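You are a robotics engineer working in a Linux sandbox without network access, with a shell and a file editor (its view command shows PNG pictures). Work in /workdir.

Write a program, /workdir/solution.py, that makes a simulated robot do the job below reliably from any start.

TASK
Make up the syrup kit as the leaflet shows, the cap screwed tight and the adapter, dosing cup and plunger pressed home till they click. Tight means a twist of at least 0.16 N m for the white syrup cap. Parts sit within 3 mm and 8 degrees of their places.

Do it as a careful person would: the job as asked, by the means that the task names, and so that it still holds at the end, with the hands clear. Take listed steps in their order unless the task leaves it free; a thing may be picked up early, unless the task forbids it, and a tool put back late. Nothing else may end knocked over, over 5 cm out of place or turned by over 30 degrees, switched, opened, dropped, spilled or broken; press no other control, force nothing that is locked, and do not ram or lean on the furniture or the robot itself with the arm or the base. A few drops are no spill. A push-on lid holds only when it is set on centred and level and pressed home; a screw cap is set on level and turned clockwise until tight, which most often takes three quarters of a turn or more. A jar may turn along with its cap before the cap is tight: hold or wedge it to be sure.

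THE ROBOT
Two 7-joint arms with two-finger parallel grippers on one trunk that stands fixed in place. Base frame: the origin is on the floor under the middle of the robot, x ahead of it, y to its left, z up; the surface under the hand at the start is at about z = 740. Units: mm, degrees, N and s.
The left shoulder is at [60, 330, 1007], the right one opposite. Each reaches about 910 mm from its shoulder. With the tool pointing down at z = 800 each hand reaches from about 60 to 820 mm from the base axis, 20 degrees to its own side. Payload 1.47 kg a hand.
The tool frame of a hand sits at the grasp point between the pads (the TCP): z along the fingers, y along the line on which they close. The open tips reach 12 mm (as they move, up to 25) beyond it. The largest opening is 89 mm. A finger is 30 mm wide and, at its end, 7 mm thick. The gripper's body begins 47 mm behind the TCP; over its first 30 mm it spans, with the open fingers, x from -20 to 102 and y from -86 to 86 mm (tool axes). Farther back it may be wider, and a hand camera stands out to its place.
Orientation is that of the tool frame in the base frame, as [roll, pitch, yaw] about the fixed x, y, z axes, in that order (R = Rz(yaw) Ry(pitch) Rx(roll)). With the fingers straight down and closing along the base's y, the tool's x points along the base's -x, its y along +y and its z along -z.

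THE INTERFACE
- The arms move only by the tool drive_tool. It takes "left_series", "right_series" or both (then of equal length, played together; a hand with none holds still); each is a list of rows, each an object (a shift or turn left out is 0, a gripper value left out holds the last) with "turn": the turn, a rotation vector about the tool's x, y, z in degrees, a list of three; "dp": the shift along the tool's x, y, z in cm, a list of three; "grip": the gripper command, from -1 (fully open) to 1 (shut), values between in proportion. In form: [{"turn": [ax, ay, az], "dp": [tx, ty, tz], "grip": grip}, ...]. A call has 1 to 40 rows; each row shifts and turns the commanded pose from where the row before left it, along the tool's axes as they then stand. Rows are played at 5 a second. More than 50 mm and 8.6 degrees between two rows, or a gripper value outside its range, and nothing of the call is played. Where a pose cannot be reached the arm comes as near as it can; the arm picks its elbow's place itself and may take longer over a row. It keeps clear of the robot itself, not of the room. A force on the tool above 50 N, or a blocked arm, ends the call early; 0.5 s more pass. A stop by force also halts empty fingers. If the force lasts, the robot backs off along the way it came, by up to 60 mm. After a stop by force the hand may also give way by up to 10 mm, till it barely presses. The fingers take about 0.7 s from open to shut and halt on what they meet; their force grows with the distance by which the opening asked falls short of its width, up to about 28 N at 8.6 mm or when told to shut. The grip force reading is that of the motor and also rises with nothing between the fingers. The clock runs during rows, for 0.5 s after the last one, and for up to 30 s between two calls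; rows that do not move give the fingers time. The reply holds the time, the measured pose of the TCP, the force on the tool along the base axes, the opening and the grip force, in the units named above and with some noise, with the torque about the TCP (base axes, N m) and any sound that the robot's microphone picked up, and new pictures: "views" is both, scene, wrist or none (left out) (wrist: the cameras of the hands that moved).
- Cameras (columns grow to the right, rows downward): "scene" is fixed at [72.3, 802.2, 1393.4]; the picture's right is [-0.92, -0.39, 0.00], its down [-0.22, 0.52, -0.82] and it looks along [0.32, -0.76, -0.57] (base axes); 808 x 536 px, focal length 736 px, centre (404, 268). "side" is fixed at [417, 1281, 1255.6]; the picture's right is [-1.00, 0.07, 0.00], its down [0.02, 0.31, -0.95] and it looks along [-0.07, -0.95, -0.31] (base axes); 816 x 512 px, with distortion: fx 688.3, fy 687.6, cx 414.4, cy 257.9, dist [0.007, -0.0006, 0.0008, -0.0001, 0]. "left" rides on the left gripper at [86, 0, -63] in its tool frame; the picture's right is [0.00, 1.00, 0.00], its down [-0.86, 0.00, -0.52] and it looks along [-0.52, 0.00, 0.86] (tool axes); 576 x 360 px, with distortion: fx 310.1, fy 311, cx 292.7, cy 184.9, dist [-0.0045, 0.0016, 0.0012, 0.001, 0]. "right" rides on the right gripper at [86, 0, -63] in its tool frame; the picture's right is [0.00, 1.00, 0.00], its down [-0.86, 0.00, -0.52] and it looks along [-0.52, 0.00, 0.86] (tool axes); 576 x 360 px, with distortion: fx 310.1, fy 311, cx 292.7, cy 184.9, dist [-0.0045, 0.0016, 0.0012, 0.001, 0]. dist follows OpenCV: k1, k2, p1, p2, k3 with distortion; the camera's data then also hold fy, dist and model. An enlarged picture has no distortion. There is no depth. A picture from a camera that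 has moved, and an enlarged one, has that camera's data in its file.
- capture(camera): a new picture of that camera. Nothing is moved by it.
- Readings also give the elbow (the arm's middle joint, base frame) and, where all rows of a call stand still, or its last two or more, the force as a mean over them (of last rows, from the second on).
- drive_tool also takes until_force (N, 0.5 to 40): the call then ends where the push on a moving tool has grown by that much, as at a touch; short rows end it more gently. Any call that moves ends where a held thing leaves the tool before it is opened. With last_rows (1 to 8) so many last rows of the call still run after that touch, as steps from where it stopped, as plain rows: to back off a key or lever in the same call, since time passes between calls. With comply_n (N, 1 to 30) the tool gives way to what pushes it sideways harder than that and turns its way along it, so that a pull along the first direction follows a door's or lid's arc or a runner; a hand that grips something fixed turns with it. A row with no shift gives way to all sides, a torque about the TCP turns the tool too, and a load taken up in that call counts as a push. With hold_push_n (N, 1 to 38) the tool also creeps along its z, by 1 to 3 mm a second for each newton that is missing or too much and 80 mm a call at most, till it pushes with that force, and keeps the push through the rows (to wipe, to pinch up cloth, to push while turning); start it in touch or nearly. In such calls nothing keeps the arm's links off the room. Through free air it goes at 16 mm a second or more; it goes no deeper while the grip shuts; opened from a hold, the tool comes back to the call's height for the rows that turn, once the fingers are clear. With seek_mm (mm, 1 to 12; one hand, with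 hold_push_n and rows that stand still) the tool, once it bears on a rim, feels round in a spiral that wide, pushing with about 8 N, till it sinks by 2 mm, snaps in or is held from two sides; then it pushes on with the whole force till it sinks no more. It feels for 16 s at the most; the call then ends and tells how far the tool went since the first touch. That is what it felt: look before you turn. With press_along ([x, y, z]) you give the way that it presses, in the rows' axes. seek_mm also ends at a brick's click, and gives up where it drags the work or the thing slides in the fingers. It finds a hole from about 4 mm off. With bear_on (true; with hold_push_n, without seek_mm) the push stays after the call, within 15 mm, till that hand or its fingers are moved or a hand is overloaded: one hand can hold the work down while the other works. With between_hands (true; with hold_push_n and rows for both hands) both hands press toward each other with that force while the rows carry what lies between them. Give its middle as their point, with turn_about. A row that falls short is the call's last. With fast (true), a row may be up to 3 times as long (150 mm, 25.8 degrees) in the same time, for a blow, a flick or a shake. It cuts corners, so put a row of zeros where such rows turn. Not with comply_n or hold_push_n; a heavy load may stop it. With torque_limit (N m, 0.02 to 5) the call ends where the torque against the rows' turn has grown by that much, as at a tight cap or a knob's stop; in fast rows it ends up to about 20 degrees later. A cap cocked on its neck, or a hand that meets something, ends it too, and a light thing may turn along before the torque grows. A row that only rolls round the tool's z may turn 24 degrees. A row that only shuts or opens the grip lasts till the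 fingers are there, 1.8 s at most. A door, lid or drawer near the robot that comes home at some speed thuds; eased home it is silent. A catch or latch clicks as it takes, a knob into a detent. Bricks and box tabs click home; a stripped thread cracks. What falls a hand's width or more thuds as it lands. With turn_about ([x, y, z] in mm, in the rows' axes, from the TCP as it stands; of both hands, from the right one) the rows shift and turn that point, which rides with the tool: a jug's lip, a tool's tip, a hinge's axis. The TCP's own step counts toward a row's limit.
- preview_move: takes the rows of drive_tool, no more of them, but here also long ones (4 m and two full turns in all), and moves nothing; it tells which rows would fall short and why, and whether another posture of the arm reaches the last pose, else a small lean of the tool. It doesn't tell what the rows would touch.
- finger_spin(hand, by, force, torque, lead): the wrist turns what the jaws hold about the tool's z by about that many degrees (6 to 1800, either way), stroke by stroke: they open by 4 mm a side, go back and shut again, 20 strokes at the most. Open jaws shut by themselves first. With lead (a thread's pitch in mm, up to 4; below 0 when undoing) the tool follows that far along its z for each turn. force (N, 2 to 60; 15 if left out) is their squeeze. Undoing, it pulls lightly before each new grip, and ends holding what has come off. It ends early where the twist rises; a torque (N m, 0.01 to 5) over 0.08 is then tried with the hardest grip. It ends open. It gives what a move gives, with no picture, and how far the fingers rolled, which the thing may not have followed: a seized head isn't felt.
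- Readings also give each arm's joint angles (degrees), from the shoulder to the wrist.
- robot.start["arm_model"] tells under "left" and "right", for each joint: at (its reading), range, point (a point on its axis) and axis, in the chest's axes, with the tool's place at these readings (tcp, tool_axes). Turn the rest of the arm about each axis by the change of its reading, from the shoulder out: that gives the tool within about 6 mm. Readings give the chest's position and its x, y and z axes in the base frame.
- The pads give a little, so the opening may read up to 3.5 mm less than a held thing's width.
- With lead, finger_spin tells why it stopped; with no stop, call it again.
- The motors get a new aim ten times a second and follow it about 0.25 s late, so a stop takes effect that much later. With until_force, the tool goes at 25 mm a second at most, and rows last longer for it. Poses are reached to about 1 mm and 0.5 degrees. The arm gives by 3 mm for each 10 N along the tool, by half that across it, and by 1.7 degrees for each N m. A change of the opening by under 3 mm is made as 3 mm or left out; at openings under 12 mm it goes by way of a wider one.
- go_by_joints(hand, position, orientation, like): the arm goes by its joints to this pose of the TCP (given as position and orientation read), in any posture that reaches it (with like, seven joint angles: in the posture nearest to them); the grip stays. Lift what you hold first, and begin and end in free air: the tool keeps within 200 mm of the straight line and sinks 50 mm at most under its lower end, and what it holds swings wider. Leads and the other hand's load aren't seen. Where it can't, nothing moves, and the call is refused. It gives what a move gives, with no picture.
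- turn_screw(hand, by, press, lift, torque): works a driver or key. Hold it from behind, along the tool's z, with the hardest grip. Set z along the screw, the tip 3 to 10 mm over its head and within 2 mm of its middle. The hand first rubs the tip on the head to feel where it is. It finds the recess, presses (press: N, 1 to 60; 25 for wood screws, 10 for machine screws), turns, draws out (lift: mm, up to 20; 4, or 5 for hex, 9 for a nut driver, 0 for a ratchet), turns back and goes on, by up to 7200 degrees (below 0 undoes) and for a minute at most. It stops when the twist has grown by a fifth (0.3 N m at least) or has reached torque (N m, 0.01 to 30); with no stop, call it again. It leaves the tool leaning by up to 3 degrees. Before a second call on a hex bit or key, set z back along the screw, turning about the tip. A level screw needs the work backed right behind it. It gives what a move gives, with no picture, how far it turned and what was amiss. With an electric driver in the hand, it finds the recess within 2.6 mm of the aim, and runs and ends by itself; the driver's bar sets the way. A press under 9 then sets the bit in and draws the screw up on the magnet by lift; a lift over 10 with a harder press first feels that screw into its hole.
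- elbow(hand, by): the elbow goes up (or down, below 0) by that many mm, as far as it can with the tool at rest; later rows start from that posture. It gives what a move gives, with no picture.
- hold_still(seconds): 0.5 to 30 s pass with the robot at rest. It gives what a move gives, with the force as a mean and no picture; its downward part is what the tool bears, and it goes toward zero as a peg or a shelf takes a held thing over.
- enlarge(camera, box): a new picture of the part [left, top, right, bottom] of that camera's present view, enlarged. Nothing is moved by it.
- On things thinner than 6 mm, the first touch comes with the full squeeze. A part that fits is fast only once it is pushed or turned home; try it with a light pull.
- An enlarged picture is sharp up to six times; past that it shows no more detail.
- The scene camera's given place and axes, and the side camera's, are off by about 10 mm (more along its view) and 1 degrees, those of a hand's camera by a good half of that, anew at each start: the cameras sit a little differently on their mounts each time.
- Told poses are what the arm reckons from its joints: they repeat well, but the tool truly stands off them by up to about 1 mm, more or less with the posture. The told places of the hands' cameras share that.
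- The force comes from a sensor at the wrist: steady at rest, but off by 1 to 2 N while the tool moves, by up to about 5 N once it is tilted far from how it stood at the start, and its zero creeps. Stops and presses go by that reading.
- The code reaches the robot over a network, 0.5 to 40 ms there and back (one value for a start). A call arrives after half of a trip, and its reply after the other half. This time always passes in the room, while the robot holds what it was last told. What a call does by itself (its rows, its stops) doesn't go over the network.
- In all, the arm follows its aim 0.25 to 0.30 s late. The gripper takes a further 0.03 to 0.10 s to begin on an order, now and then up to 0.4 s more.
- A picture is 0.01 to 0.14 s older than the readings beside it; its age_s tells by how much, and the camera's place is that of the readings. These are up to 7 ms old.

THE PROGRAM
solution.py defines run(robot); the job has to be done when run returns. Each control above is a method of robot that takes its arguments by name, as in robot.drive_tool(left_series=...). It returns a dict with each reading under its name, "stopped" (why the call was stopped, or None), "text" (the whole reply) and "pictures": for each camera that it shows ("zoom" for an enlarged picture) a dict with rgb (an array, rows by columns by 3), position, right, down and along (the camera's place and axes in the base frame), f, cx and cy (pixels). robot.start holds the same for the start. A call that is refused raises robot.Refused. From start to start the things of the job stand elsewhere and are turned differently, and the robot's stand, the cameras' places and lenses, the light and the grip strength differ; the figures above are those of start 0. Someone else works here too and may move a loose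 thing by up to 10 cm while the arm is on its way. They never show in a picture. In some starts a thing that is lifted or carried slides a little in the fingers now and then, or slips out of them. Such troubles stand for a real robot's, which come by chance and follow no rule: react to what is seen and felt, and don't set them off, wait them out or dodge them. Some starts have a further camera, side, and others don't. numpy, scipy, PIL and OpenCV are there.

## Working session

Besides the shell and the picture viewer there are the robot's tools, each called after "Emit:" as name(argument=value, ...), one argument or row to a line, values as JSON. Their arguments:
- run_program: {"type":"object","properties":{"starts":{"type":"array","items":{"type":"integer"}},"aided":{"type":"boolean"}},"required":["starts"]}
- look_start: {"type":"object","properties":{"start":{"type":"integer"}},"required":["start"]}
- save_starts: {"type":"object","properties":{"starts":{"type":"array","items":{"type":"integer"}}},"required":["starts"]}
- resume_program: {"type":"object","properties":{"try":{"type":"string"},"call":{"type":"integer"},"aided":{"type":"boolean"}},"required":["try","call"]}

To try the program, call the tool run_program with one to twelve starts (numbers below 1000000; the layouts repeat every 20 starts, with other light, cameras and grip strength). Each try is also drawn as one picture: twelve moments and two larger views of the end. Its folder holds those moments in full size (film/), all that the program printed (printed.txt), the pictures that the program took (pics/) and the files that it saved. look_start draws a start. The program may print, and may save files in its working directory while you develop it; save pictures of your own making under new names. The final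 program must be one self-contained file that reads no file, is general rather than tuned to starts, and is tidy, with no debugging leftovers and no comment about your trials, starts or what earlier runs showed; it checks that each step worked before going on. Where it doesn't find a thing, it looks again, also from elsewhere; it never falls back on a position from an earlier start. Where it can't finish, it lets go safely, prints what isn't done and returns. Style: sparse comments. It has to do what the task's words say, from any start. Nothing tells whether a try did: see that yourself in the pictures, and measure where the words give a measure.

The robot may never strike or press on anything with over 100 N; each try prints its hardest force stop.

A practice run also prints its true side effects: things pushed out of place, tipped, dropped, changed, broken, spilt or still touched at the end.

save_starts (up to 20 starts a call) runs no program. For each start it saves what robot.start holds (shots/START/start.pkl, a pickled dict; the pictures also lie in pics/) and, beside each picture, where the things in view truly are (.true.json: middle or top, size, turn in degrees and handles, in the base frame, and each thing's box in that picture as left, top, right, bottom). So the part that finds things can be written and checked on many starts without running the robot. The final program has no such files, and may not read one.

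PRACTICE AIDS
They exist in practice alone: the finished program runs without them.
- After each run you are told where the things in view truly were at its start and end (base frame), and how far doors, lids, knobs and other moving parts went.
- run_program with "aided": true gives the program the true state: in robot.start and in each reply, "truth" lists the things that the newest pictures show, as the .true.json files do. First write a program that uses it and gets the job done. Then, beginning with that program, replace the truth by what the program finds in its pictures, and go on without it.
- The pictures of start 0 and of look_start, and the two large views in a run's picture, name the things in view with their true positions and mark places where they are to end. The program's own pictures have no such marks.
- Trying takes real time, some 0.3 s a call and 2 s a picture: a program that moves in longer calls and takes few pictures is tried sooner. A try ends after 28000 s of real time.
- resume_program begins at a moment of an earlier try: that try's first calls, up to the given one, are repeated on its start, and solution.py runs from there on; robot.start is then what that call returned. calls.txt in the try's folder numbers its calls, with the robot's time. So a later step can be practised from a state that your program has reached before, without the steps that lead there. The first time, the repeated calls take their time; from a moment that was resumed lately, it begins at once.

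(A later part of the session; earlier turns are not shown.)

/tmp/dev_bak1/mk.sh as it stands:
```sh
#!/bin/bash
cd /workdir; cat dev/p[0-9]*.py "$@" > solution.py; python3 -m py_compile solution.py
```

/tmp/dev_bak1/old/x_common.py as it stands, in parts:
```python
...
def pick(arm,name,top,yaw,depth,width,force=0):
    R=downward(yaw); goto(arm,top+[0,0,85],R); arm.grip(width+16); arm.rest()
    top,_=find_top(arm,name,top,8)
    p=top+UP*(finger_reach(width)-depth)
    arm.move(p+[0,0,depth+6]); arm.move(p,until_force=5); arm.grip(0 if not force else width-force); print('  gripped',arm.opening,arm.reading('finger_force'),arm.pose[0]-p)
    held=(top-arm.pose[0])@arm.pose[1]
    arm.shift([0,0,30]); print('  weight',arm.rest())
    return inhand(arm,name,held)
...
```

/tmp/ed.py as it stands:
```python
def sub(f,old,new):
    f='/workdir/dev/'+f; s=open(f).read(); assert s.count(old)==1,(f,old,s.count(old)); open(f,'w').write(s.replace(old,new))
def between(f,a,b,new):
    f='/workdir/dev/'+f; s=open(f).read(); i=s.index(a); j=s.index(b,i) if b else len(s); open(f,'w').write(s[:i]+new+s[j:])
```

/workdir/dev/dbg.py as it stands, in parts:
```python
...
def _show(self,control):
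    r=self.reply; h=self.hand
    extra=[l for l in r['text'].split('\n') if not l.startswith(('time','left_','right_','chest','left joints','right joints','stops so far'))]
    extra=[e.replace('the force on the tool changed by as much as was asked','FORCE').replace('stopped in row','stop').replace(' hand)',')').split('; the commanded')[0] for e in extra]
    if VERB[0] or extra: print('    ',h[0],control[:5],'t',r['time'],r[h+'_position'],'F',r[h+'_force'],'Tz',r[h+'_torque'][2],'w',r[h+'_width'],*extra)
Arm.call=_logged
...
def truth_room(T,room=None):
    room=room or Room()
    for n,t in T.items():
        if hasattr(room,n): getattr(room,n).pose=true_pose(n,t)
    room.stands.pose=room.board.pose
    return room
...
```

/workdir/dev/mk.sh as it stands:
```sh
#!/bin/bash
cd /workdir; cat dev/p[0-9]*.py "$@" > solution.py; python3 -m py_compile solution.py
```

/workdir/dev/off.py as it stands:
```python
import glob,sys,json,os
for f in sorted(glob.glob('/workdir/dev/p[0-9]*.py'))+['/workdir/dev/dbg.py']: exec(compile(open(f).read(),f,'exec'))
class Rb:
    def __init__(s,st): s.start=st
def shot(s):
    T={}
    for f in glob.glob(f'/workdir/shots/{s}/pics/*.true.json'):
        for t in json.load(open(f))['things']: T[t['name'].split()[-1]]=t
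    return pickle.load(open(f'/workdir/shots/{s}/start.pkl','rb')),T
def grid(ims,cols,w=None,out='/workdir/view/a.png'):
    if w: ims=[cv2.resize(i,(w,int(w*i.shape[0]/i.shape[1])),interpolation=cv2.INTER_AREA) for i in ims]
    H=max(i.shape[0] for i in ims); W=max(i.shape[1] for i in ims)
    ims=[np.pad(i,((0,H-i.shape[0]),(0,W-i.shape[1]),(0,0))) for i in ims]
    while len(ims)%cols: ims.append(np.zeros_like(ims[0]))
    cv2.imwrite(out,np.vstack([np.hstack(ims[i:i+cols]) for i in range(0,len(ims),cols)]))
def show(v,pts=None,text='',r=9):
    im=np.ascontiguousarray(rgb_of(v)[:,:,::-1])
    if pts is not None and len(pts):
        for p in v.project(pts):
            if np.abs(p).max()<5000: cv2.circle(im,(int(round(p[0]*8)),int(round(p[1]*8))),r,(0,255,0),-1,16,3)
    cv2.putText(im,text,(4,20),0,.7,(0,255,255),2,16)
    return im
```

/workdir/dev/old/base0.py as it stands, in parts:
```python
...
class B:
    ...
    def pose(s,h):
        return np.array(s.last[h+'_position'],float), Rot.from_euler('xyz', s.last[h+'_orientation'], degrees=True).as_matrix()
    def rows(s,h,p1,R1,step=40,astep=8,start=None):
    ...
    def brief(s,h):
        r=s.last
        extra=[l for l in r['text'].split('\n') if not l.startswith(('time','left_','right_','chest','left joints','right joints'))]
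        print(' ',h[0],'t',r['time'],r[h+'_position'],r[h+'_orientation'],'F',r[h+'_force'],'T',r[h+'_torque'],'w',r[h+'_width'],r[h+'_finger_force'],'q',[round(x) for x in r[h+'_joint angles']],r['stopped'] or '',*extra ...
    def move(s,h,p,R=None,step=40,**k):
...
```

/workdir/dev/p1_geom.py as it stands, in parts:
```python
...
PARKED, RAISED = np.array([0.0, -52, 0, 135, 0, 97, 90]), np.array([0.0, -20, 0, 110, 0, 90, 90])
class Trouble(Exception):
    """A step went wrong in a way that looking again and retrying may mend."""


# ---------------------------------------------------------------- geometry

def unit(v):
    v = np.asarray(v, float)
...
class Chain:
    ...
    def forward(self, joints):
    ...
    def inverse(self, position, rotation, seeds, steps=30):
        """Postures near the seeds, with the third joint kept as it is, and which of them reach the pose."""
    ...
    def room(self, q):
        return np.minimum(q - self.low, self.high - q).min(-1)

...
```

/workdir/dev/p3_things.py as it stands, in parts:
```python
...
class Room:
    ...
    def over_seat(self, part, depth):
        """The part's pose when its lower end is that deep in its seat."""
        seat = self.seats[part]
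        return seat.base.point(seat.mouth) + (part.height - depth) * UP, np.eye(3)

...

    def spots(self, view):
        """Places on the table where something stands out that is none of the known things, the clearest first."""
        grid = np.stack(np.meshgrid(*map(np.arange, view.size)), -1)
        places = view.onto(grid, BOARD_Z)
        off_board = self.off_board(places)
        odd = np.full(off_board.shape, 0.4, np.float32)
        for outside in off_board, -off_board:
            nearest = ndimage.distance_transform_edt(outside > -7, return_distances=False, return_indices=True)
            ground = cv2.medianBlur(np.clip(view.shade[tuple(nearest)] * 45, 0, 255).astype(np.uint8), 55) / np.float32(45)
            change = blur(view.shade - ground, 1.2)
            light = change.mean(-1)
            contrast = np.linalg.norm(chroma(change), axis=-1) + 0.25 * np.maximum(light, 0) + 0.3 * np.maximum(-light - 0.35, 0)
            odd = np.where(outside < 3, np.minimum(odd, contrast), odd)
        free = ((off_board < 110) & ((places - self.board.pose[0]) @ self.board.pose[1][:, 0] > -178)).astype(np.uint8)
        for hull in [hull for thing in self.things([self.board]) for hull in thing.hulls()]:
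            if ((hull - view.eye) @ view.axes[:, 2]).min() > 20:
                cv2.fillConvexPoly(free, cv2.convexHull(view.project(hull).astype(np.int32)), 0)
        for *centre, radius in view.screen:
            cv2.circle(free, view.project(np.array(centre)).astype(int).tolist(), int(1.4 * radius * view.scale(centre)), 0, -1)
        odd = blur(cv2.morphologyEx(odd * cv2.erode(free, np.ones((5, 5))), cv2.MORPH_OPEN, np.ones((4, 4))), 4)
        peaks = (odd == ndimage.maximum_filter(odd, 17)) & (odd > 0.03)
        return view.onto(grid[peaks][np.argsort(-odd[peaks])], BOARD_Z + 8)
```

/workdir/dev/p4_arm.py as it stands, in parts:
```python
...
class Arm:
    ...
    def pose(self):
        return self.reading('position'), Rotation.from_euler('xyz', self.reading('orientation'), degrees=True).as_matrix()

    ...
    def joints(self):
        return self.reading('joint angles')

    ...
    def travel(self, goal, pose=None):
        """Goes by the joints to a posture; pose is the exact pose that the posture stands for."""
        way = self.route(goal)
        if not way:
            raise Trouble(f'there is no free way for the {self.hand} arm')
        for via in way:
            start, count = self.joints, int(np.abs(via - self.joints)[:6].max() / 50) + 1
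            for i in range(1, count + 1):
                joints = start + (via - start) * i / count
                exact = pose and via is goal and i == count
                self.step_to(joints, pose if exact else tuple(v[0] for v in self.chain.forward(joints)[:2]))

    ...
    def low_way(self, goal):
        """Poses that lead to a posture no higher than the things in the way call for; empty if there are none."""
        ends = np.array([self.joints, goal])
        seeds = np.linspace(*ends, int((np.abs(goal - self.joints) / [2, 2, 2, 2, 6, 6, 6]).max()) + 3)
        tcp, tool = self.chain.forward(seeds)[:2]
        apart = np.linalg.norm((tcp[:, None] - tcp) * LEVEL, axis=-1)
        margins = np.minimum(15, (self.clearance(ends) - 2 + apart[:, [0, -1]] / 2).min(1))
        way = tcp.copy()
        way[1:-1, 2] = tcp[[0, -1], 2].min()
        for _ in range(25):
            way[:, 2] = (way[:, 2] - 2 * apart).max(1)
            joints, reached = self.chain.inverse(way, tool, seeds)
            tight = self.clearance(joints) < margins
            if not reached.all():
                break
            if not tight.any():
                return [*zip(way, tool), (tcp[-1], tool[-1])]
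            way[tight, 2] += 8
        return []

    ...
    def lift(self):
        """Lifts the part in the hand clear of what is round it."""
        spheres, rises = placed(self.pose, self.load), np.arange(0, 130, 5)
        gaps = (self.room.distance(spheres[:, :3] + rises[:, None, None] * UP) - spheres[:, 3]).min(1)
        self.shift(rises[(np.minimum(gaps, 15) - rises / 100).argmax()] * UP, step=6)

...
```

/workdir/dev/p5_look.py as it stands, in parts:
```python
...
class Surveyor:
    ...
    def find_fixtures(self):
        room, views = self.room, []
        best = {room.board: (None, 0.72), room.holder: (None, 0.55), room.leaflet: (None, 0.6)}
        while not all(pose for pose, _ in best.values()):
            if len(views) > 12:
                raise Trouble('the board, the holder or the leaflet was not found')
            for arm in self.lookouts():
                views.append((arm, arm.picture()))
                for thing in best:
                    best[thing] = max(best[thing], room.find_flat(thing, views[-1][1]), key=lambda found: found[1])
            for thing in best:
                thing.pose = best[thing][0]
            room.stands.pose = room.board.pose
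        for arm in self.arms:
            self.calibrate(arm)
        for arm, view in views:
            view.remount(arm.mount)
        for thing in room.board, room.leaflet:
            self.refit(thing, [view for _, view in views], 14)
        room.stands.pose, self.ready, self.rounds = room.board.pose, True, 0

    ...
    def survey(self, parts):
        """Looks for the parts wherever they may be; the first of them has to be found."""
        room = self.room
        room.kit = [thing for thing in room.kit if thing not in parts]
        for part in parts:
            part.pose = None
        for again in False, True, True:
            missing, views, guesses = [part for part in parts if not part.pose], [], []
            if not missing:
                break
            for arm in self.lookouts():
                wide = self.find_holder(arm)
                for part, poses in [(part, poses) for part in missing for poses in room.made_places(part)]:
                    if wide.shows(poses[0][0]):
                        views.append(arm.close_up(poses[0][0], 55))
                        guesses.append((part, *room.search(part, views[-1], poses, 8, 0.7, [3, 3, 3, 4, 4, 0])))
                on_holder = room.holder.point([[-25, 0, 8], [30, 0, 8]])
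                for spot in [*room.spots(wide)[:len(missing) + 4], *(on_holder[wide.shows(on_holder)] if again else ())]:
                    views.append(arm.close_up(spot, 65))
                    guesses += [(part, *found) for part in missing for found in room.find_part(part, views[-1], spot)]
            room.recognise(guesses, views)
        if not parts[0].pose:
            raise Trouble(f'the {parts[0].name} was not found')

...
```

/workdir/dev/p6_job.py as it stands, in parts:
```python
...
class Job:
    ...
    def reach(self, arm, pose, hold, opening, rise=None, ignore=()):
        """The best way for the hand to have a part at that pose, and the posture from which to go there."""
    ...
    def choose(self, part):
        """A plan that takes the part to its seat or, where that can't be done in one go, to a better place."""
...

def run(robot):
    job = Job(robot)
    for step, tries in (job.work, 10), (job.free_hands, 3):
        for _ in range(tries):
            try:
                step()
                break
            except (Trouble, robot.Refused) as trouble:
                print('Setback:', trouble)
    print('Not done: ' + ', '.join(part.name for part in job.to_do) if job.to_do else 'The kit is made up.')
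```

```bash
cd /workdir; cat > /tmp/e4.py <<'EOF'
exec(open('/tmp/ed.py').read())
sub('p1_geom.py','''    """A step went wrong in a way that looking again and retrying may mend."""
''','''    """A step went wrong in a way that looking again and retrying may mend."""


class Missing(Trouble):
    """Something is not to be seen from anywhere."""
''')
sub('p5_look.py',"raise Trouble('the board, the holder","raise Missing('the board, the holder")
sub('p5_look.py',"raise Trouble(f'the {parts[0].name} was not found')","raise Missing(f'the {parts[0].name} was not found')")
sub('p5_look.py',"for again in False, True, True:","for again in range(5):")
sub('p5_look.py',"            if not missing:\n","            if not missing or again > 1 and parts[0].pose:\n")
sub('p5_look.py',"[*room.spots(wide)[:len(missing) + 4],","[*room.spots(wide, 110 + 80 * again)[:len(missing) + 4],")
sub('p3_things.py','''    def spots(self, view):
        """Places on the table where something stands out that is none of the known things, the clearest first."""''','''    def spots(self, view, margin):
        """Places on the board and that far round it where something unknown stands out, the clearest first."""''')
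sub('p3_things.py',"(off_board < 110) &","(off_board < margin) & (places[..., 1] > self.wall + 30)\n                &")
between('p6_job.py',"def run(robot):",None,'''def persist(step, tries, robot):
    for _ in range(tries):
        try:
            return step()
        except (Trouble, robot.Refused) as trouble:
            print('Setback:', trouble)
            if isinstance(trouble, Missing):
                break


def run(robot):
    job = Job(robot)
    persist(job.work, 14, robot)
    persist(job.free_hands, 3, robot)
    print('Not done: ' + ', '.join(part.name for part in job.to_do) if job.to_do else 'The kit is made up.')
''')
EOF
python3 /tmp/e4.py; cat > /tmp/lw.py <<'EOF'
exec(open('/workdir/dev/off.py').read())
def put(a,q,w):
    st=dict(a.reply); p,R=[v[0] for v in a.chain.forward(q)[:2]]
    st[a.hand+'_joint angles']=q; st[a.hand+'_position']=p; st[a.hand+'_orientation']=Rotation.from_matrix(R).as_euler('xyz',degrees=True); st[a.hand+'_width']=w; a.reply=a.other.reply=st
for s in range(20):
    st,T=shot(s); job=Job(Rb(st)); room=truth_room(T,job.room); o=[]; t0=time.time()
    for p in room.parts:
        if p.pose is None: o.append(p.name[:3]+'?'); continue
        pl=job.choose(p); a=pl.arm; put(a.other,PARKED,88)
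        pos=p.pose[0]-pl.pick.rotation@pl.hold[0]
        q,ok=a.chain.inverse(pos,pl.pick.rotation,pl.pick.joints); put(a,q[0],pl.width)
        a.part,a.hold,p.pose=p,pl.hold,None
        rise=[]; a.shift=lambda by,**k: rise.append(by); a.lift()
        q,ok=a.chain.inverse(pos+rise[0],pl.pick.rotation,q); put(a,q[0],pl.width)
        seat=room.seats[p]
        way=job.reach(a,pl.goal,a.hold,pl.width+10,45) if pl.goal else job.reach(a,room.over_seat(p,seat.enough),a.hold,pl.width+10,seat.enough+(30 if p is room.bottle else 50))
        w=a.low_way(way.joints)
        z=np.array([x[0][2] for x in w])-pos[2]
        o.append('%s r%.0f '%(p.name[:3],rise[0][2])+('n%d %.0f/%.0f/%.0f'%(len(w),z[0],np.median(z),z.max()) if w else 'NONE'))
        a.part=None; p.pose=room.over_seat(p,seat.depth)
    print(s,*o,'t%.1f'%(time.time()-t0),sep=' | ')
EOF
OMP_NUM_THREADS=1 python3 /tmp/lw.py
```

```text
0 | bot r30 n18 30/58/73 | ada r20 n15 20/36/148 | cap r25 n24 25/25/150 | cup r30 n20 30/38/157 | bar r20 NONE | plu r45 n22 45/45/130 | t4.3
1 | bot r30 n11 30/66/70 | ada r20 n13 23/95/148 | cap r25 n16 25/118/150 | cup r30 n23 30/30/152 | bar r20 n36 20/36/100 | plu r45 n18 45/45/130 | t7.6
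2 | bot r30 n13 30/62/73 | ada r20 n27 20/20/148 | cap r25 n17 25/72/150 | cup r30 n19 30/46/152 | bar r20 n21 20/36/103 | plu r45 n19 45/45/130 | t4.8
3 | bot r30 n17 30/66/70 | ada r20 n21 20/20/148 | cap r25 n27 25/43/150 | cup r30 n16 30/42/152 | bar r20 n20 20/48/60 | plu r45 n20 45/45/130 | t6.9
4 | bot r30 n31 30/30/71 | ada r20 n14 20/72/148 | cap r25 n18 25/25/150 | cup r30 n23 30/30/152 | bar r20 n21 20/36/108 | plu r45 n20 45/45/130 | t4.4
5 | bot r30 n14 30/66/70 | ada r20 n24 20/29/156 | cap r25 n18 25/114/150 | cup r30 n13 30/68/152 | bar r30 NONE | plu r45 n23 45/45/130 | t6.2
6 | bot r30 n23 30/39/73 | ada r20 n16 20/96/148 | cap r25 n12 25/95/150 | cup r30 n25 30/30/152 | bar r20 n25 20/44/117 | plu r45 n18 45/45/130 | t4.0
7 | bot r30 n23 30/30/70 | ada r20 n7 20/24/53 | cap r25 n20 25/44/150 | cup r30 n31 30/30/152 | bar r20 n34 20/28/103 | plu r45 n14 45/45/130 | t5.3
8 | bot r30 n11 30/66/70 | ada r20 n22 20/20/148 | cap r25 n20 25/25/150 | cup r30 n19 30/54/152 | bar r25 n32 25/41/115 | plu r45 n13 45/45/130 | t4.0
9 | bot r30 n10 30/60/72 | ada r20 n17 20/44/148 | cap r25 n24 25/53/150 | cup r30 n31 30/84/152 | bar r20 n38 82/116/137 | plu r45 n21 45/45/130 | t7.6
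10 | bot r30 n14 30/42/71 | ada r20 n18 30/93/148 | cap r25 n27 25/25/150 | cup r30 n18 30/30/152 | bar r20 n23 25/83/112 | plu r45 n16 45/45/130 | t3.6
11 | bot r30 n21 30/30/70 | ada r20 n14 20/32/148 | cap r30 n36 30/43/134 | cup r30 n30 30/66/152 | bar r40 n23 90/136/144 | plu r45 n18 45/45/130 | t6.3
12 | bot r30 n15 30/62/70 | ada r20 n16 20/36/148 | cap r25 n21 25/58/150 | cup r30 n19 30/73/152 | bar r20 n48 20/44/112 | plu r45 n23 45/45/130 | t3.2
13 | bot r30 n16 30/50/71 | ada r20 n24 20/49/148 | cap r25 n13 25/45/150 | cup r30 n23 30/30/152 | bar r20 n27 20/68/149 | plu r45 n21 45/45/130 | t4.4
14 | bot r30 n19 30/54/71 | ada r20 n12 20/61/148 | cap r25 n16 25/90/150 | cup r30 n15 69/132/152 | bar r45 n25 45/53/69 | plu r45 n12 45/45/130 | t7.0
15 | bot r30 n27 30/46/70 | ada r20 n20 40/109/148 | cap r25 n15 25/99/150 | cup r30 n15 30/103/152 | bar r20 NONE | plu r45 n24 45/45/130 | t3.4
16 | bot r30 n18 30/58/73 | ada r20 n15 27/102/148 | cap r25 n14 25/49/150 | cup r30 n13 30/88/152 | bar r30 n20 30/55/104 | plu r45 n22 45/45/130 | t3.2
17 | bot r30 n13 30/66/70 | ada r20 n18 20/102/148 | cap r25 n24 25/25/150 | cup r30 n19 30/30/152 | bar r20 n22 20/36/104 | plu r45 n18 45/45/130 | t3.9
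18 | bot r30 n14 30/64/70 | ada r25 n23 25/47/121 | cap r25 n19 25/72/150 | cup r40 n14 40/91/152 | bar r20 n21 20/36/108 | plu r45 n13 45/45/130 | t5.2
19 | bot r30 n22 30/42/70 | ada r20 n22 20/27/148 | cap r25 n24 25/45/150 | cup r30 n14 30/55/152 | bar r20 NONE | plu r45 n22 45/45/130 | t3.3
```

```bash
cd /workdir; sed -e 's/for s in range(20)/for s in (0,5,15,19,9,11)/' -e 's/^        z=np.array.*/        if p is room.barrel:\n            print(a.hand,a.joints.round(),way.joints.round()); sd=np.linspace(a.joints,way.joints,12); print(a.chain.forward(sd)[0].round().T,a.clearance(sd))\n&/' /tmp/lw.py > /tmp/lw2.py; OMP_NUM_THREADS=1 python3 /tmp/lw2.py
```

```text
right [ 74.  22.   0. 119. -32.  64. -35.] [ 42.   3.   0. 161.  -4. -33.   2.]
[[272. 274. 277. 282. 290. 301. 315. 331. 350. 369. 388. 405.]
 [ 47.  51.  57.  62.  66.  69.  69.  65.  57.  43.  24.  -1.]
 [803. 790. 782. 779. 780. 786. 796. 809. 826. 845. 867. 891.]] [ 18.66  -0.02 -12.02 -13.28 -15.78 -13.05 -12.05  -1.04  15.44   7.33   8.85  28.52]
0 | bot r30 n18 30/58/73 | ada r20 n15 20/36/148 | cap r25 n24 25/25/150 | cup r30 n20 30/38/157 | bar r20 NONE | plu r45 n22 45/45/130 | t4.1
right [ 29.  -9.   0. 160. 103.  15.  54.] [ 41.  10.   0. 150.  18. -30.  -8.]
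[[ 377.  385.  396.  410.  426.  442.  459.  473.  485.  492.  495.  491.]
 [-161. -170. -177. -180. -179. -173. -160. -143. -119.  -92.  -60.  -26.]
 [ 813.  809.  808.  811.  816.  823.  833.  844.  855.  868.  880.  891.]] [ 15.69   9.4    1.56  -8.79 -11.17  -4.91  -4.35  11.07  31.68  47.57  39.21  28.52]
5 | bot r30 n14 30/66/70 | ada r20 n24 20/29/156 | cap r25 n18 25/114/150 | cup r30 n13 30/68/152 | bar r30 NONE | plu r45 n23 45/45/130 | t6.5
right [ 56.  30.   0. 136.  22. -31.  -8.] [15. 45.  0. 68. 34. 90. 53.]
[[438. 468. 494. 516. 536. 552. 565. 575. 582. 587. 588. 586.]
 [ 99.  95.  90.  82.  74.  63.  52.  38.  23.   4. -18. -43.]
 [803. 787. 776. 770. 768. 772. 781. 795. 814. 837. 864. 894.]] [ 18.66  -2.03 -12.67 -21.26 -26.78 -26.45 -23.73 -23.91 -25.52 -16.48   2.44  28.52]
15 | bot r30 n27 30/46/70 | ada r20 n20 40/109/148 | cap r25 n15 25/99/150 | cup r30 n15 30/103/152 | bar r20 NONE | plu r45 n24 45/45/130 | t3.5
right [ 55.  36.   0. 104. -62.  21. -91.] [ 19.   3.   0. 158. -55. -38.  20.]
[[453. 456. 456. 454. 451. 446. 439. 432. 423. 414. 403. 392.]
 [196. 173. 150. 128. 105.  84.  63.  42.  22.   3. -16. -34.]
 [803. 805. 808. 813. 819. 826. 834. 844. 854. 866. 878. 891.]] [ 18.66  18.76  15.31   0.51 -16.22 -14.56 -17.45 -13.67 -11.5   -3.25  13.02  28.52]
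19 | bot r30 n22 30/42/70 | ada r20 n22 20/27/148 | cap r25 n24 25/45/150 | cup r30 n14 30/55/152 | bar r20 NONE | plu r45 n22 45/45/130 | t3.3
right [ 44.  14.   0. 137.  63.   7.  69.] [   7.   35.    0.   97.   55.   88. -137.]
[[449. 457. 465. 474. 482. 490. 498. 505. 511. 516. 521. 523.]
 [-16.  -9.  -4.  -1.   0.  -1.  -6. -14. -24. -38. -55. -75.]
 [802. 799. 798. 800. 805. 811. 820. 831. 843. 856. 871. 886.]] [ 12.92  -5.14 -11.03 -13.38 -23.72 -21.95 -18.83 -12.99 -17.27  -9.24   9.75  28.52]
9 | bot r30 n10 30/60/72 | ada r20 n17 20/44/148 | cap r25 n24 25/53/150 | cup r30 n31 30/84/152 | bar r20 n38 82/116/137 | plu r45 n21 45/45/130 | t7.7
left [27. 62.  0. 48. 26. 78. 34.] [ 65.  51.   0.  71. -64.  80. 121.]
[[ 621.  600.  583.  570.  560.  552.  547.  543.  539.  534.  526.  515.]
 [ -68.  -70.  -69.  -69.  -69.  -71.  -76.  -84.  -97. -115. -137. -163.]
 [ 822.  808.  798.  792.  791.  794.  802.  813.  827.  845.  865.  886.]] [ 16.1   -6.5  -21.82 -16.98 -12.99 -16.64 -14.35 -17.39 -17.53 -22.    -0.66  28.52]
11 | bot r30 n21 30/30/70 | ada r20 n14 20/32/148 | cap r30 n36 30/43/134 | cup r30 n30 30/66/152 | bar r40 n23 90/136/144 | plu r45 n18 45/45/130 | t6.5
```

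```bash
cd /workdir; cat > /tmp/e5.py <<'EOF'
exec(open('/tmp/ed.py').read())
sub('p4_arm.py',"""            if not reached.all():
                break
            if not tight""","""            if not reached.all() or joints[:, 5].min() < 12:
                break
            if not tight""")
sub('p4_arm.py',"int(np.abs(via - self.joints)[:6].max() / 50) + 1","int(np.abs(via - self.joints)[:6].max() / (15 if self.part else 50)) + 1")
EOF
python3 /tmp/e5.py; dev/mk.sh dev/dbg.py dev/dbg2.py
```

```text
(no output)
```

Emit:
run_program(
  starts=[51,58,41,46,48,49,53,54],
  aided=true,
)

```text
start 51: the program ran to its end; ended at 872 s after 694 calls; force stops 0; side effects: none; picture: runs/033_start51/film.png
truly, at the start (base frame, mm): beige kit holder middle [534.0, -117.0, 766.0], turned -87.0 degrees; brown syrup bottle middle [564.0, 170.0, 795.0], turned 32.0 degrees; oral syringe barrel middle [611.0, -78.0, 758.0], turned 108.0 degrees; teal neck adapter middle [405.0, 43.0, 754.0], turned 174.0 degrees; white syrup cap middle [651.0, 80.0, 756.0], turned 105.0 degrees; clear dosing cup middle [377.0, -327.0, 759.0], turned 170.0 degrees; purple plunger middle [472.0, -295.0, 788.0], turned -87.0 degrees; syrup work board middle [504.0, -118.0, 757.0], turned -87.0 degrees
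truly, at the end (base frame, mm): beige kit holder middle [538.0, -115.0, 766.0], turned -89.0 degrees; brown syrup bottle middle [538.0, -93.0, 799.0], turned -32.0 degrees; oral syringe barrel middle [538.0, -148.0, 790.0], turned -165.0 degrees; teal neck adapter middle [538.0, -93.0, 841.0], turned 124.0 degrees; white syrup cap middle [538.0, -93.0, 841.0], turned -68.0 degrees; clear dosing cup middle [538.0, -93.0, 842.0], turned -163.0 degrees; purple plunger middle [538.0, -148.0, 803.0], turned -87.0 degrees
Setback: the cap slipped out of the fingers
The kit is made up.

start 58: the program ran to its end; ended at 690 s after 544 calls; force stops 0; side effects: none; picture: runs/033_start58/film.png
truly, at the start (base frame, mm): beige kit holder middle [466.0, 176.0, 766.0], turned -87.0 degrees; brown syrup bottle middle [389.0, 287.0, 795.0], turned 174.0 degrees; oral syringe barrel middle [544.0, 49.0, 758.0], turned 150.0 degrees; teal neck adapter middle [592.0, 216.0, 750.0], turned 5.0 degrees; white syrup cap middle [575.0, 169.0, 758.0], turned -15.0 degrees; clear dosing cup middle [445.0, 73.0, 759.0], turned -10.0 degrees; purple plunger middle [406.0, -3.0, 788.0], turned -87.0 degrees; syrup work board middle [436.0, 174.0, 757.0], turned -87.0 degrees; syrup leaflet middle [742.0, 28.0, 873.0], turned -87.0 degrees
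truly, at the end (base frame, mm): beige kit holder middle [470.0, 174.0, 766.0], turned -88.0 degrees; brown syrup bottle middle [471.0, 195.0, 799.0], turned 137.0 degrees; oral syringe barrel middle [471.0, 140.0, 790.0], turned -163.0 degrees; teal neck adapter middle [471.0, 195.0, 841.0], turned 131.0 degrees; white syrup cap middle [471.0, 195.0, 841.0], turned 168.0 degrees; clear dosing cup middle [471.0, 195.0, 842.0], turned -40.0 degrees; purple plunger middle [471.0, 140.0, 803.0], turned -72.0 degrees; syrup work board middle [436.0, 174.0, 757.0], turned -87.0 degrees
The kit is made up.

start 41: the program ran to its end; ended at 772 s after 595 calls; force stops 0; side effects: none; picture: runs/033_start41/film.png
truly, at the start (base frame, mm): beige kit holder middle [411.0, -91.0, 766.0], turned -86.0 degrees; brown syrup bottle middle [504.0, -94.0, 795.0], turned -26.0 degrees; oral syringe barrel middle [528.0, 41.0, 755.0], turned 41.0 degrees; teal neck adapter middle [432.0, -178.0, 754.0], turned -78.0 degrees; white syrup cap middle [332.0, -109.0, 758.0], turned 62.0 degrees; clear dosing cup middle [486.0, -347.0, 759.0], turned -117.0 degrees; purple plunger middle [354.0, -270.0, 788.0], turned -86.0 degrees; syrup leaflet middle [673.0, -6.0, 873.0], turned -89.0 degrees; syrup work board middle [381.0, -93.0, 757.0], turned -86.0 degrees
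truly, at the end (base frame, mm): beige kit holder middle [421.0, -87.0, 766.0], turned -85.0 degrees; brown syrup bottle middle [420.0, -65.0, 799.0], turned -153.0 degrees; oral syringe barrel middle [424.0, -122.0, 790.0], turned -99.0 degrees; white syrup cap middle [420.0, -65.0, 841.0], turned 155.0 degrees; clear dosing cup middle [420.0, -65.0, 842.0], turned -88.0 degrees; purple plunger middle [424.0, -122.0, 803.0], turned -71.0 degrees; syrup work board middle [381.0, -93.0, 757.0], turned -86.0 degrees
Setback: the barrel does not sit in its place
The kit is made up.

start 46: the program ran to its end; ended at 877 s after 708 calls; force stops 0; side effects: none; picture: runs/033_start46/film.png
truly, at the start (base frame, mm): beige kit holder middle [470.0, -107.0, 766.0], turned -88.0 degrees; brown syrup bottle middle [567.0, 40.0, 795.0], turned 159.0 degrees; oral syringe barrel middle [605.0, -279.0, 753.0], turned -42.0 degrees; teal neck adapter middle [505.0, -1.0, 754.0], turned 90.0 degrees; white syrup cap middle [369.0, -28.0, 758.0], turned 128.0 degrees; clear dosing cup middle [476.0, -414.0, 759.0], turned 80.0 degrees; purple plunger middle [406.0, -284.0, 788.0], turned -88.0 degrees; syrup work board middle [440.0, -108.0, 757.0], turned -88.0 degrees; syrup leaflet middle [739.0, -48.0, 873.0], turned -89.0 degrees
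truly, at the end (base frame, mm): beige kit holder middle [476.0, -106.0, 766.0], turned -90.0 degrees; brown syrup bottle middle [477.0, -83.0, 799.0], turned 125.0 degrees; oral syringe barrel middle [476.0, -140.0, 790.0], turned -146.0 degrees; teal neck adapter middle [477.0, -83.0, 841.0], turned 35.0 degrees; white syrup cap middle [477.0, -83.0, 841.0], turned -92.0 degrees; clear dosing cup middle [477.0, -83.0, 842.0], turned 125.0 degrees; purple plunger middle [476.0, -140.0, 803.0], turned -58.0 degrees
Setback: the adapter has moved
Setback: there is no way to take the cap
Setback: there is no way to take the barrel
The kit is made up.

start 48: the program ran to its end; ended at 1603 s after 1487 calls; force stops 0; side effects: none; picture: runs/033_start48/film.png
truly, at the start (base frame, mm): beige kit holder middle [465.0, 126.0, 766.0], turned -91.0 degrees; brown syrup bottle middle [457.0, 6.0, 795.0], turned 152.0 degrees; oral syringe barrel middle [627.0, 144.0, 750.0], turned -21.0 degrees; teal neck adapter middle [429.0, 420.0, 754.0], turned -100.0 degrees; white syrup cap middle [549.0, 408.0, 758.0], turned -21.0 degrees; clear dosing cup middle [311.0, -39.0, 759.0], turned -128.0 degrees; purple plunger middle [391.0, -48.0, 788.0], turned -91.0 degrees; syrup work board middle [435.0, 126.0, 757.0], turned -91.0 degrees; syrup leaflet middle [744.0, 25.0, 873.0], turned -92.0 degrees
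truly, at the end (base frame, mm): beige kit holder middle [469.0, 125.0, 766.0], turned -95.0 degrees; brown syrup bottle middle [472.0, 147.0, 799.0], turned -14.0 degrees; oral syringe barrel middle [627.0, 144.0, 750.0], turned -21.0 degrees; teal neck adapter middle [472.0, 147.0, 841.0], turned 35.0 degrees; white syrup cap middle [472.0, 147.0, 841.0], turned -41.0 degrees; clear dosing cup middle [472.0, 147.0, 842.0], turned -131.0 degrees; purple plunger middle [391.0, -48.0, 788.0], turned -91.0 degrees; syrup work board middle [435.0, 126.0, 757.0], turned -91.0 degrees
Setback: there is no way to take the barrel
Setback: there is no way to take the barrel
Setback: there is no way to take the barrel
Setback: there is no way to take the barrel
Setback: there is no way to take the barrel
Setback: there is no way to take the barrel
Setback: there is no way to take the barrel
Setback: there is no way to take the barrel
Setback: there is no way to take the barrel
Setback: there is no way to take the barrel
Setback: there is no way to take the barrel
Setback: there is no way to take the barrel
Setback: there is no way to take the barrel
Setback: there is no way to take the barrel
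Not done: barrel, plunger

start 49: the program ran to its end; ended at 722 s after 556 calls; force stops 0; side effects: none; picture: runs/033_start49/film.png
truly, at the start (base frame, mm): beige kit holder middle [511.0, -20.0, 766.0], turned -89.0 degrees; brown syrup bottle middle [605.0, 101.0, 795.0], turned 51.0 degrees; oral syringe barrel middle [455.0, -4.0, 758.0], turned -1.0 degrees; teal neck adapter middle [508.0, 157.0, 754.0], turned 47.0 degrees; white syrup cap middle [342.0, -22.0, 758.0], turned 38.0 degrees; clear dosing cup middle [404.0, -267.0, 759.0], turned 30.0 degrees; purple plunger middle [444.0, -196.0, 788.0], turned -89.0 degrees; syrup work board middle [481.0, -20.0, 757.0], turned -89.0 degrees; syrup leaflet middle [826.0, -58.0, 873.0], turned -84.0 degrees
truly, at the end (base frame, mm): beige kit holder middle [514.0, -19.0, 766.0], turned -90.0 degrees; brown syrup bottle middle [515.0, 3.0, 799.0], turned 10.0 degrees; oral syringe barrel middle [513.0, -54.0, 790.0], turned 176.0 degrees; teal neck adapter middle [515.0, 3.0, 841.0], turned 1.0 degrees; white syrup cap middle [515.0, 3.0, 841.0], turned -172.0 degrees; clear dosing cup middle [515.0, 3.0, 842.0], turned 32.0 degrees; purple plunger middle [513.0, -54.0, 803.0], turned -74.0 degrees
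The kit is made up.

start 53: the program ran to its end; ended at 679 s after 535 calls; force stops 0; side effects: none; picture: runs/033_start53/film.png
truly, at the start (base frame, mm): beige kit holder middle [485.0, -5.0, 766.0], turned -88.0 degrees; brown syrup bottle middle [511.0, 245.0, 795.0], turned -70.0 degrees; oral syringe barrel middle [475.0, 193.0, 758.0], turned 93.0 degrees; teal neck adapter middle [359.0, 113.0, 754.0], turned 152.0 degrees; white syrup cap middle [595.0, 154.0, 758.0], turned -168.0 degrees; clear dosing cup middle [573.0, -319.0, 759.0], turned -178.0 degrees; purple plunger middle [419.0, -182.0, 788.0], turned -88.0 degrees; syrup work board middle [455.0, -6.0, 757.0], turned -88.0 degrees; syrup leaflet middle [764.0, 23.0, 873.0], turned -93.0 degrees
truly, at the end (base frame, mm): beige kit holder middle [487.0, -6.0, 766.0], turned -90.0 degrees; brown syrup bottle middle [487.0, 17.0, 799.0], turned -118.0 degrees; oral syringe barrel middle [488.0, -40.0, 790.0], turned 130.0 degrees; teal neck adapter middle [487.0, 17.0, 841.0], turned 121.0 degrees; white syrup cap middle [487.0, 17.0, 841.0], turned -56.0 degrees; clear dosing cup middle [487.0, 17.0, 842.0], turned -133.0 degrees; purple plunger middle [488.0, -40.0, 803.0], turned -73.0 degrees
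The kit is made up.

start 54: the program ran to its end; ended at 705 s after 571 calls; force stops 0; side effects: none; picture: runs/033_start54/film.png
truly, at the start (base frame, mm): beige kit holder middle [521.0, 116.0, 766.0], turned -87.0 degrees; brown syrup bottle middle [362.0, 126.0, 795.0], turned 58.0 degrees; oral syringe barrel middle [582.0, 72.0, 758.0], turned -146.0 degrees; teal neck adapter middle [584.0, 272.0, 754.0], turned -51.0 degrees; white syrup cap middle [471.0, 256.0, 758.0], turned 115.0 degrees; clear dosing cup middle [452.0, 152.0, 759.0], turned 76.0 degrees; purple plunger middle [459.0, -62.0, 788.0], turned -87.0 degrees; syrup work board middle [491.0, 114.0, 757.0], turned -87.0 degrees; syrup leaflet middle [825.0, 70.0, 873.0], turned -94.0 degrees
truly, at the end (base frame, mm): beige kit holder middle [522.0, 114.0, 766.0], turned -90.0 degrees; brown syrup bottle middle [523.0, 135.0, 799.0], turned 15.0 degrees; oral syringe barrel middle [522.0, 80.0, 790.0], turned -149.0 degrees; teal neck adapter middle [523.0, 135.0, 841.0], turned -124.0 degrees; white syrup cap middle [523.0, 135.0, 841.0], turned -114.0 degrees; clear dosing cup middle [523.0, 135.0, 842.0], turned 29.0 degrees; purple plunger middle [522.0, 80.0, 803.0], turned -72.0 degrees
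The kit is made up.
```

```bash
cd /workdir; cat > /tmp/sb.sh <<'EOF'
#!/bin/bash
# setbacks with context
grep -v -E 'find_holder|   -> \[' runs/$1/log.txt | grep -B${2:-4} -A${3:-8} '^Setback' | sed -E 's/ +/ /g; s/look_in_hand/inh/' | cut -c1-170 | head -${4:-60}
EOF
chmod +x /tmp/sb.sh; /tmp/sb.sh 033_start48 2 5 24; echo; /tmp/sb.sh 033_start46 3 7; echo;  /tmp/sb.sh 033_start41 8 5; echo; /tmp/sb.sh 033_start51 4 14; grep -A6 'survey' runs/033_start48/log.txt | head -7;  grep -A6 'survey' runs/033_start46/log.txt | head -7
```

```text
 plunger [0.69] [0.69 0.68 0.08] [391.76 -49.3 826.66] 1 err [ 0.76 -1.3 -1.34] 0.7 
#513 pick_up barrel
Setback: there is no way to take the barrel
#513 free_hands
#566 survey 30 views
 barrel [] [0.3 0.24 0.23 0.19] MISSING
 plunger [0.6] [0.6] [393.03 -49.32 827.99] 0 err [ 2.03 -1.32 -0.01] 0.3 
#625 survey 32 views
 barrel [0.39] [0.39 0.35 0.34 0.3 ] [490. 71.73 760.96] 88 err [-123.41 -36.88 8.31] 15.2 
#625 pick_up barrel
Setback: there is no way to take the barrel
#625 free_hands
#682 survey 31 views
 barrel [0.39] [0.39 0.33 0.32 0.26] [490.85 80.86 760.86] 87 err [-122.57 -27.75 8.21] 14.9 
 plunger [0.63] [0.63 0.61] [391.65 -48.88 829.44] 1 err [ 0.65 -0.88 1.44] 1.1 
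#682 pick_up barrel
Setback: there is no way to take the barrel
#682 free_hands
#728 survey 24 views
 barrel [0.35] [0.35 0.33 0.33 0.28] [489.74 69.37 760.7 ] 90 err [-123.68 -39.24 8.05] 16.1 
 plunger [0.67] [0.67 0.67] [391.58 -48.62 828.46] 1 err [ 0.58 -0.62 0.46] 0.5 
#728 pick_up barrel
Setback: there is no way to take the barrel
#728 free_hands

#177 pick_up adapter
 #186 look r adapter sup 0.89 [0.96 0.97] moved [-0.99 -0.68 0.17] 0.2 err [-0.54 -0.32 0.27] 0.1
 #190 inh r adapter sup 0.26 [0.22 0.26] moved [0. 0. 0.] 0.0 err [-32.64 -75.32 0.47] 0.0
Setback: the adapter has moved
#190 free_hands
#266 survey 46 views
 adapter [0.71] [0.71] [537.16 74.8 760.6 ] 0 err [0.16 0.8 0.1 ] 0.1 
 cap [0.68] [0.68 0.63 0.47 0.4 ] [ 499.04 -109.95 763.87] 89 err [130.04 -81.95 -4.13] 88.7 
 cup [0.51] [0.51 0.48 0.34 0.25] [ 476.08 -417.34 762.61] 8 err [ 0.08 -3.34 -7.39] 8.0 
 barrel [0.49] [0.49 0.45 0.44 0.41] [469.46 -82.34 838.7 ] 3 err [-110.58 224.38 78.45] 76.3 
 plunger [0.78] [0.78 0.08] [ 405.59 -284.57 829.27] 1 err [-0.41 -0.57 1.27] 0.6 
--
 r drive t 403.0 [469.5, -85.1, 873.4] F [0.3, 0.3, 1.3] Tz 0.0 w 0.0 stop 5 (right): FORCE
 r drive t 409.4 [469.5, -84.9, 871.1] F [-0.2, -0.9, 23.9] Tz 0.0 w 0.0 heard: snap
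#325 pick_up cap
Setback: there is no way to take the cap
#325 free_hands
#381 survey 33 views
 cap [0.61] [0.61 0.51 0.31 0.31] [370.11 -28.07 768.09] 0 err [ 1.11 -0.07 0.09] 0.1 
 cup [0.42] [0.42 0.38 0.34 0.34] [ 477.69 -414.08 768.3 ] 0 err [ 1.69 -0.08 -1.7 ] 0.1 
 barrel [0.93] [0.93 0.47 0.44 0.17] [ 486.84 -159.76 761.39] 87 err [-93.2 146.96 1.14] 44.1 
 plunger [0.67] [0.67 0.66 0.1 ] [ 407. -284.98 826.96] 1 err [ 1. -0.98 -1.04] 0.8 
#381 pick_up cap
--
 r drive t 681.5 [475.5, -83.2, 878.2] F [0.3, 0.3, 1.2] Tz 0.01 w 0.0 stop 5 (right): FORCE
 r drive t 686.2 [475.1, -83.3, 876.3] F [-1.1, -0.9, 18.2] Tz 0.01 w 0.0 heard: snap
#547 pick_up barrel
Setback: there is no way to take the barrel
#547 free_hands
#602 survey 30 views
 barrel [0.47] [0.47 0.38 0.29 0.23] [ 583.41 -307.49 759.14] 78 err [ 3.37 -0.77 -1.11] 3.1 
 plunger [0.76] [0.76 0.74 0.1 ] [ 406.67 -284.12 825.86] 1 err [ 0.67 -0.12 -2.14] 0.9 
#602 pick_up barrel
 #612 look r barrel sup 0.52 [0.56 0.58] moved [-1.68 -0.28 2.2 ] 0.9 err [ 1.69 -1.04 1.09] 2.5
 #619 inh r barrel sup 0.71 [0.7 0.71] moved [ 0.22 -0.39 0.18] 0.5 err [ 1.78 -0.58 1.31] 2.7

 #443 look r barrel sup 0.63 [0.67 0.63] moved [ 0.27 -0.12 0. ] 0.2 err [ 0.13 4.82 -1.23] 7.4
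 #447 inh r barrel sup 0.80 [0.8 0.79] moved [ 0.56 -0.32 0.13] 0.2 err [ 0.49 4.96 -1.03] 7.4
#449 set_in right barrel
 #458 look r holder sup 0.77 [0.37 0. ] moved [-0.31 3.48 0.64] 0.3 err [-0.52 0.97 -0.54] 0.4
 #460 inh r barrel sup 0.52 [0.32 0.52] moved [-0.53 0.85 0.31] 2.4 err [-1.13 0.97 0.09] 2.4
 r drive t 624.0 [430.0, -139.9, 830.9] F [1.6, -2.7, 0.0] Tz -0.02 w 15.2 stop 8 (right): FORCE
 r drive t 636.2 [434.0, -138.4, 808.6] F [1.3, -3.1, 0.7] Tz -0.03 w 14.8 the right tool went since the first touch: [3.8, 1.6, -21.9] stop 3 (right): it sank and bears 
 #475 look r barrel sup 0.58 [0.78 0.73] moved [ 5.07 0.48 -0.24] 2.1 err [-2.76 4.39 0.26] 2.1
Setback: the barrel does not sit in its place
#475 free_hands
#535 survey 30 views
 barrel [0.54] [0.54 0.52 0.4 0.35] [ 423.2 -121.95 830.02] 0 err [-0.8 0.05 2.02] 0.4 KIT
 plunger [0.78] [0.78] [ 354.43 -270.33 829.82] 0 err [ 0.43 -0.33 1.82] 0.2 
#535 pick_up plunger

#243 pick_up cap
 #255 look l cap sup 0.77 [0.93 0.92] moved [0.04 0.13 1.2 ] 0.2 err [ 0.69 -0.58 0.67] 5.8
 #262 inh l cap sup 0.90 [0.9 0.88] moved [ 0.08 -0.22 -0.14] 0.2 err [ 0.72 -0.96 0.94] 5.8
 l drive t 348.7 [658.4, 78.6, 805.0] F [0.7, -0.2, 0.3] Tz 0.03 w 0.0 stop 5 (left): the held thing left the tool
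Setback: the cap slipped out of the fingers
#264 free_hands
#337 survey 40 views
 cap [0.58] [0.58 0.56 0.39 0.33] [664.94 90.98 761.84] 16 err [ 0.27 -0.73 -1.77] 3.7 
 cup [0.51] [0.51 0.45 0.43 0.37] [ 377. -327.01 768.27] 0 err [-0. -0.01 -1.73] 0.1 
 barrel [0.48] [0.48 0.45 0.41 0.4 ] [645.98 -60.56 761.31] 85 err [-0.02 1.74 -0. ] 2.3 
 plunger [0.82] [0.82] [ 471.27 -294.56 829.72] 3 err [-0.73 0.44 1.72] 2.6 
#337 pick_up cap
 #347 look r cap sup 0.77 [0.77 0.74] moved [-1.31 0.24 0.1 ] 0.8 err [-1.03 -0.49 -1.67] 3.3
 #354 inh r cap sup 0.85 [0.85 0.77] moved [ 0.17 -0.5 -0.22] 0.9 err [-1.04 -0.08 -1.52] 3.5
#356 put_down right 
 #372 inh r cap sup 0.73 [0.73 0.69] moved [-0.21 -0.64 -0.19] 0.1 err [-1.86 0.49 -1.63] 2.1
 r drive t 472.1 [398.5, -126.4, 780.0] F [0.4, -0.2, -0.2] Tz 0.02 w 31.2 stop 15 (right): FORCE
 #384 look r cap sup 0.78 [0.75 0.43] moved [ 0.51 -0.31 -0.14] 0.3 err [-1.25 -0.23 -1.37] 0.5
#384 pick_up cap
#139 survey 52 views
      bottle [0.55] [0.55 0.54 0.16] [457.63   4.3  842.07] 0 err [ 0.63 -1.7   0.07] 0.2 
      adapter [0.65] [0.65] [429.69 418.54 760.55] 0 err [ 0.69 -1.46  0.05] 0.1 
      cap [0.65] [0.65 0.65 0.5  0.49] [549.36 406.72 767.99] 0 err [ 0.36 -1.28 -0.01] 0.0 
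      cup [0.48] [0.48 0.4  0.37 0.22] [311.42 -40.11 768.23] 0 err [ 0.42 -1.11 -1.77] 0.1 
      barrel [] [0.34 0.31 0.3  0.29] MISSING
      plunger [0.7] [0.7  0.69] [391.53 -49.05 828.27] 1 err [ 0.53 -1.05  0.27] 1.2 
#138 survey 51 views
      bottle [0.6] [0.6  0.42 0.36 0.17] [568.16  40.53 842.04] 0 err [1.16 0.53 0.04] 0.1 
      adapter [0.73] [0.73 0.17] [505.45  -0.64 760.59] 0 err [0.45 0.36 0.09] 0.1 
      cap [0.64] [0.64 0.48 0.27 0.25] [369.99 -28.26 768.09] 0 err [ 0.99 -0.26  0.09] 0.1 
      cup [0.5] [0.5  0.49 0.34 0.31] [ 475.78 -414.74  768.2 ] 0 err [-0.22 -0.74 -1.8 ] 0.1 
      barrel [0.4] [0.4  0.35 0.25 0.21] [ 581.96 -307.84  760.88] 78 err [ 1.92 -1.12  0.63] 2.5 
      plunger [0.64] [0.64 0.64 0.04] [ 406.72 -284.26  828.46] 0 err [ 0.72 -0.26  0.46] 0.1 
```

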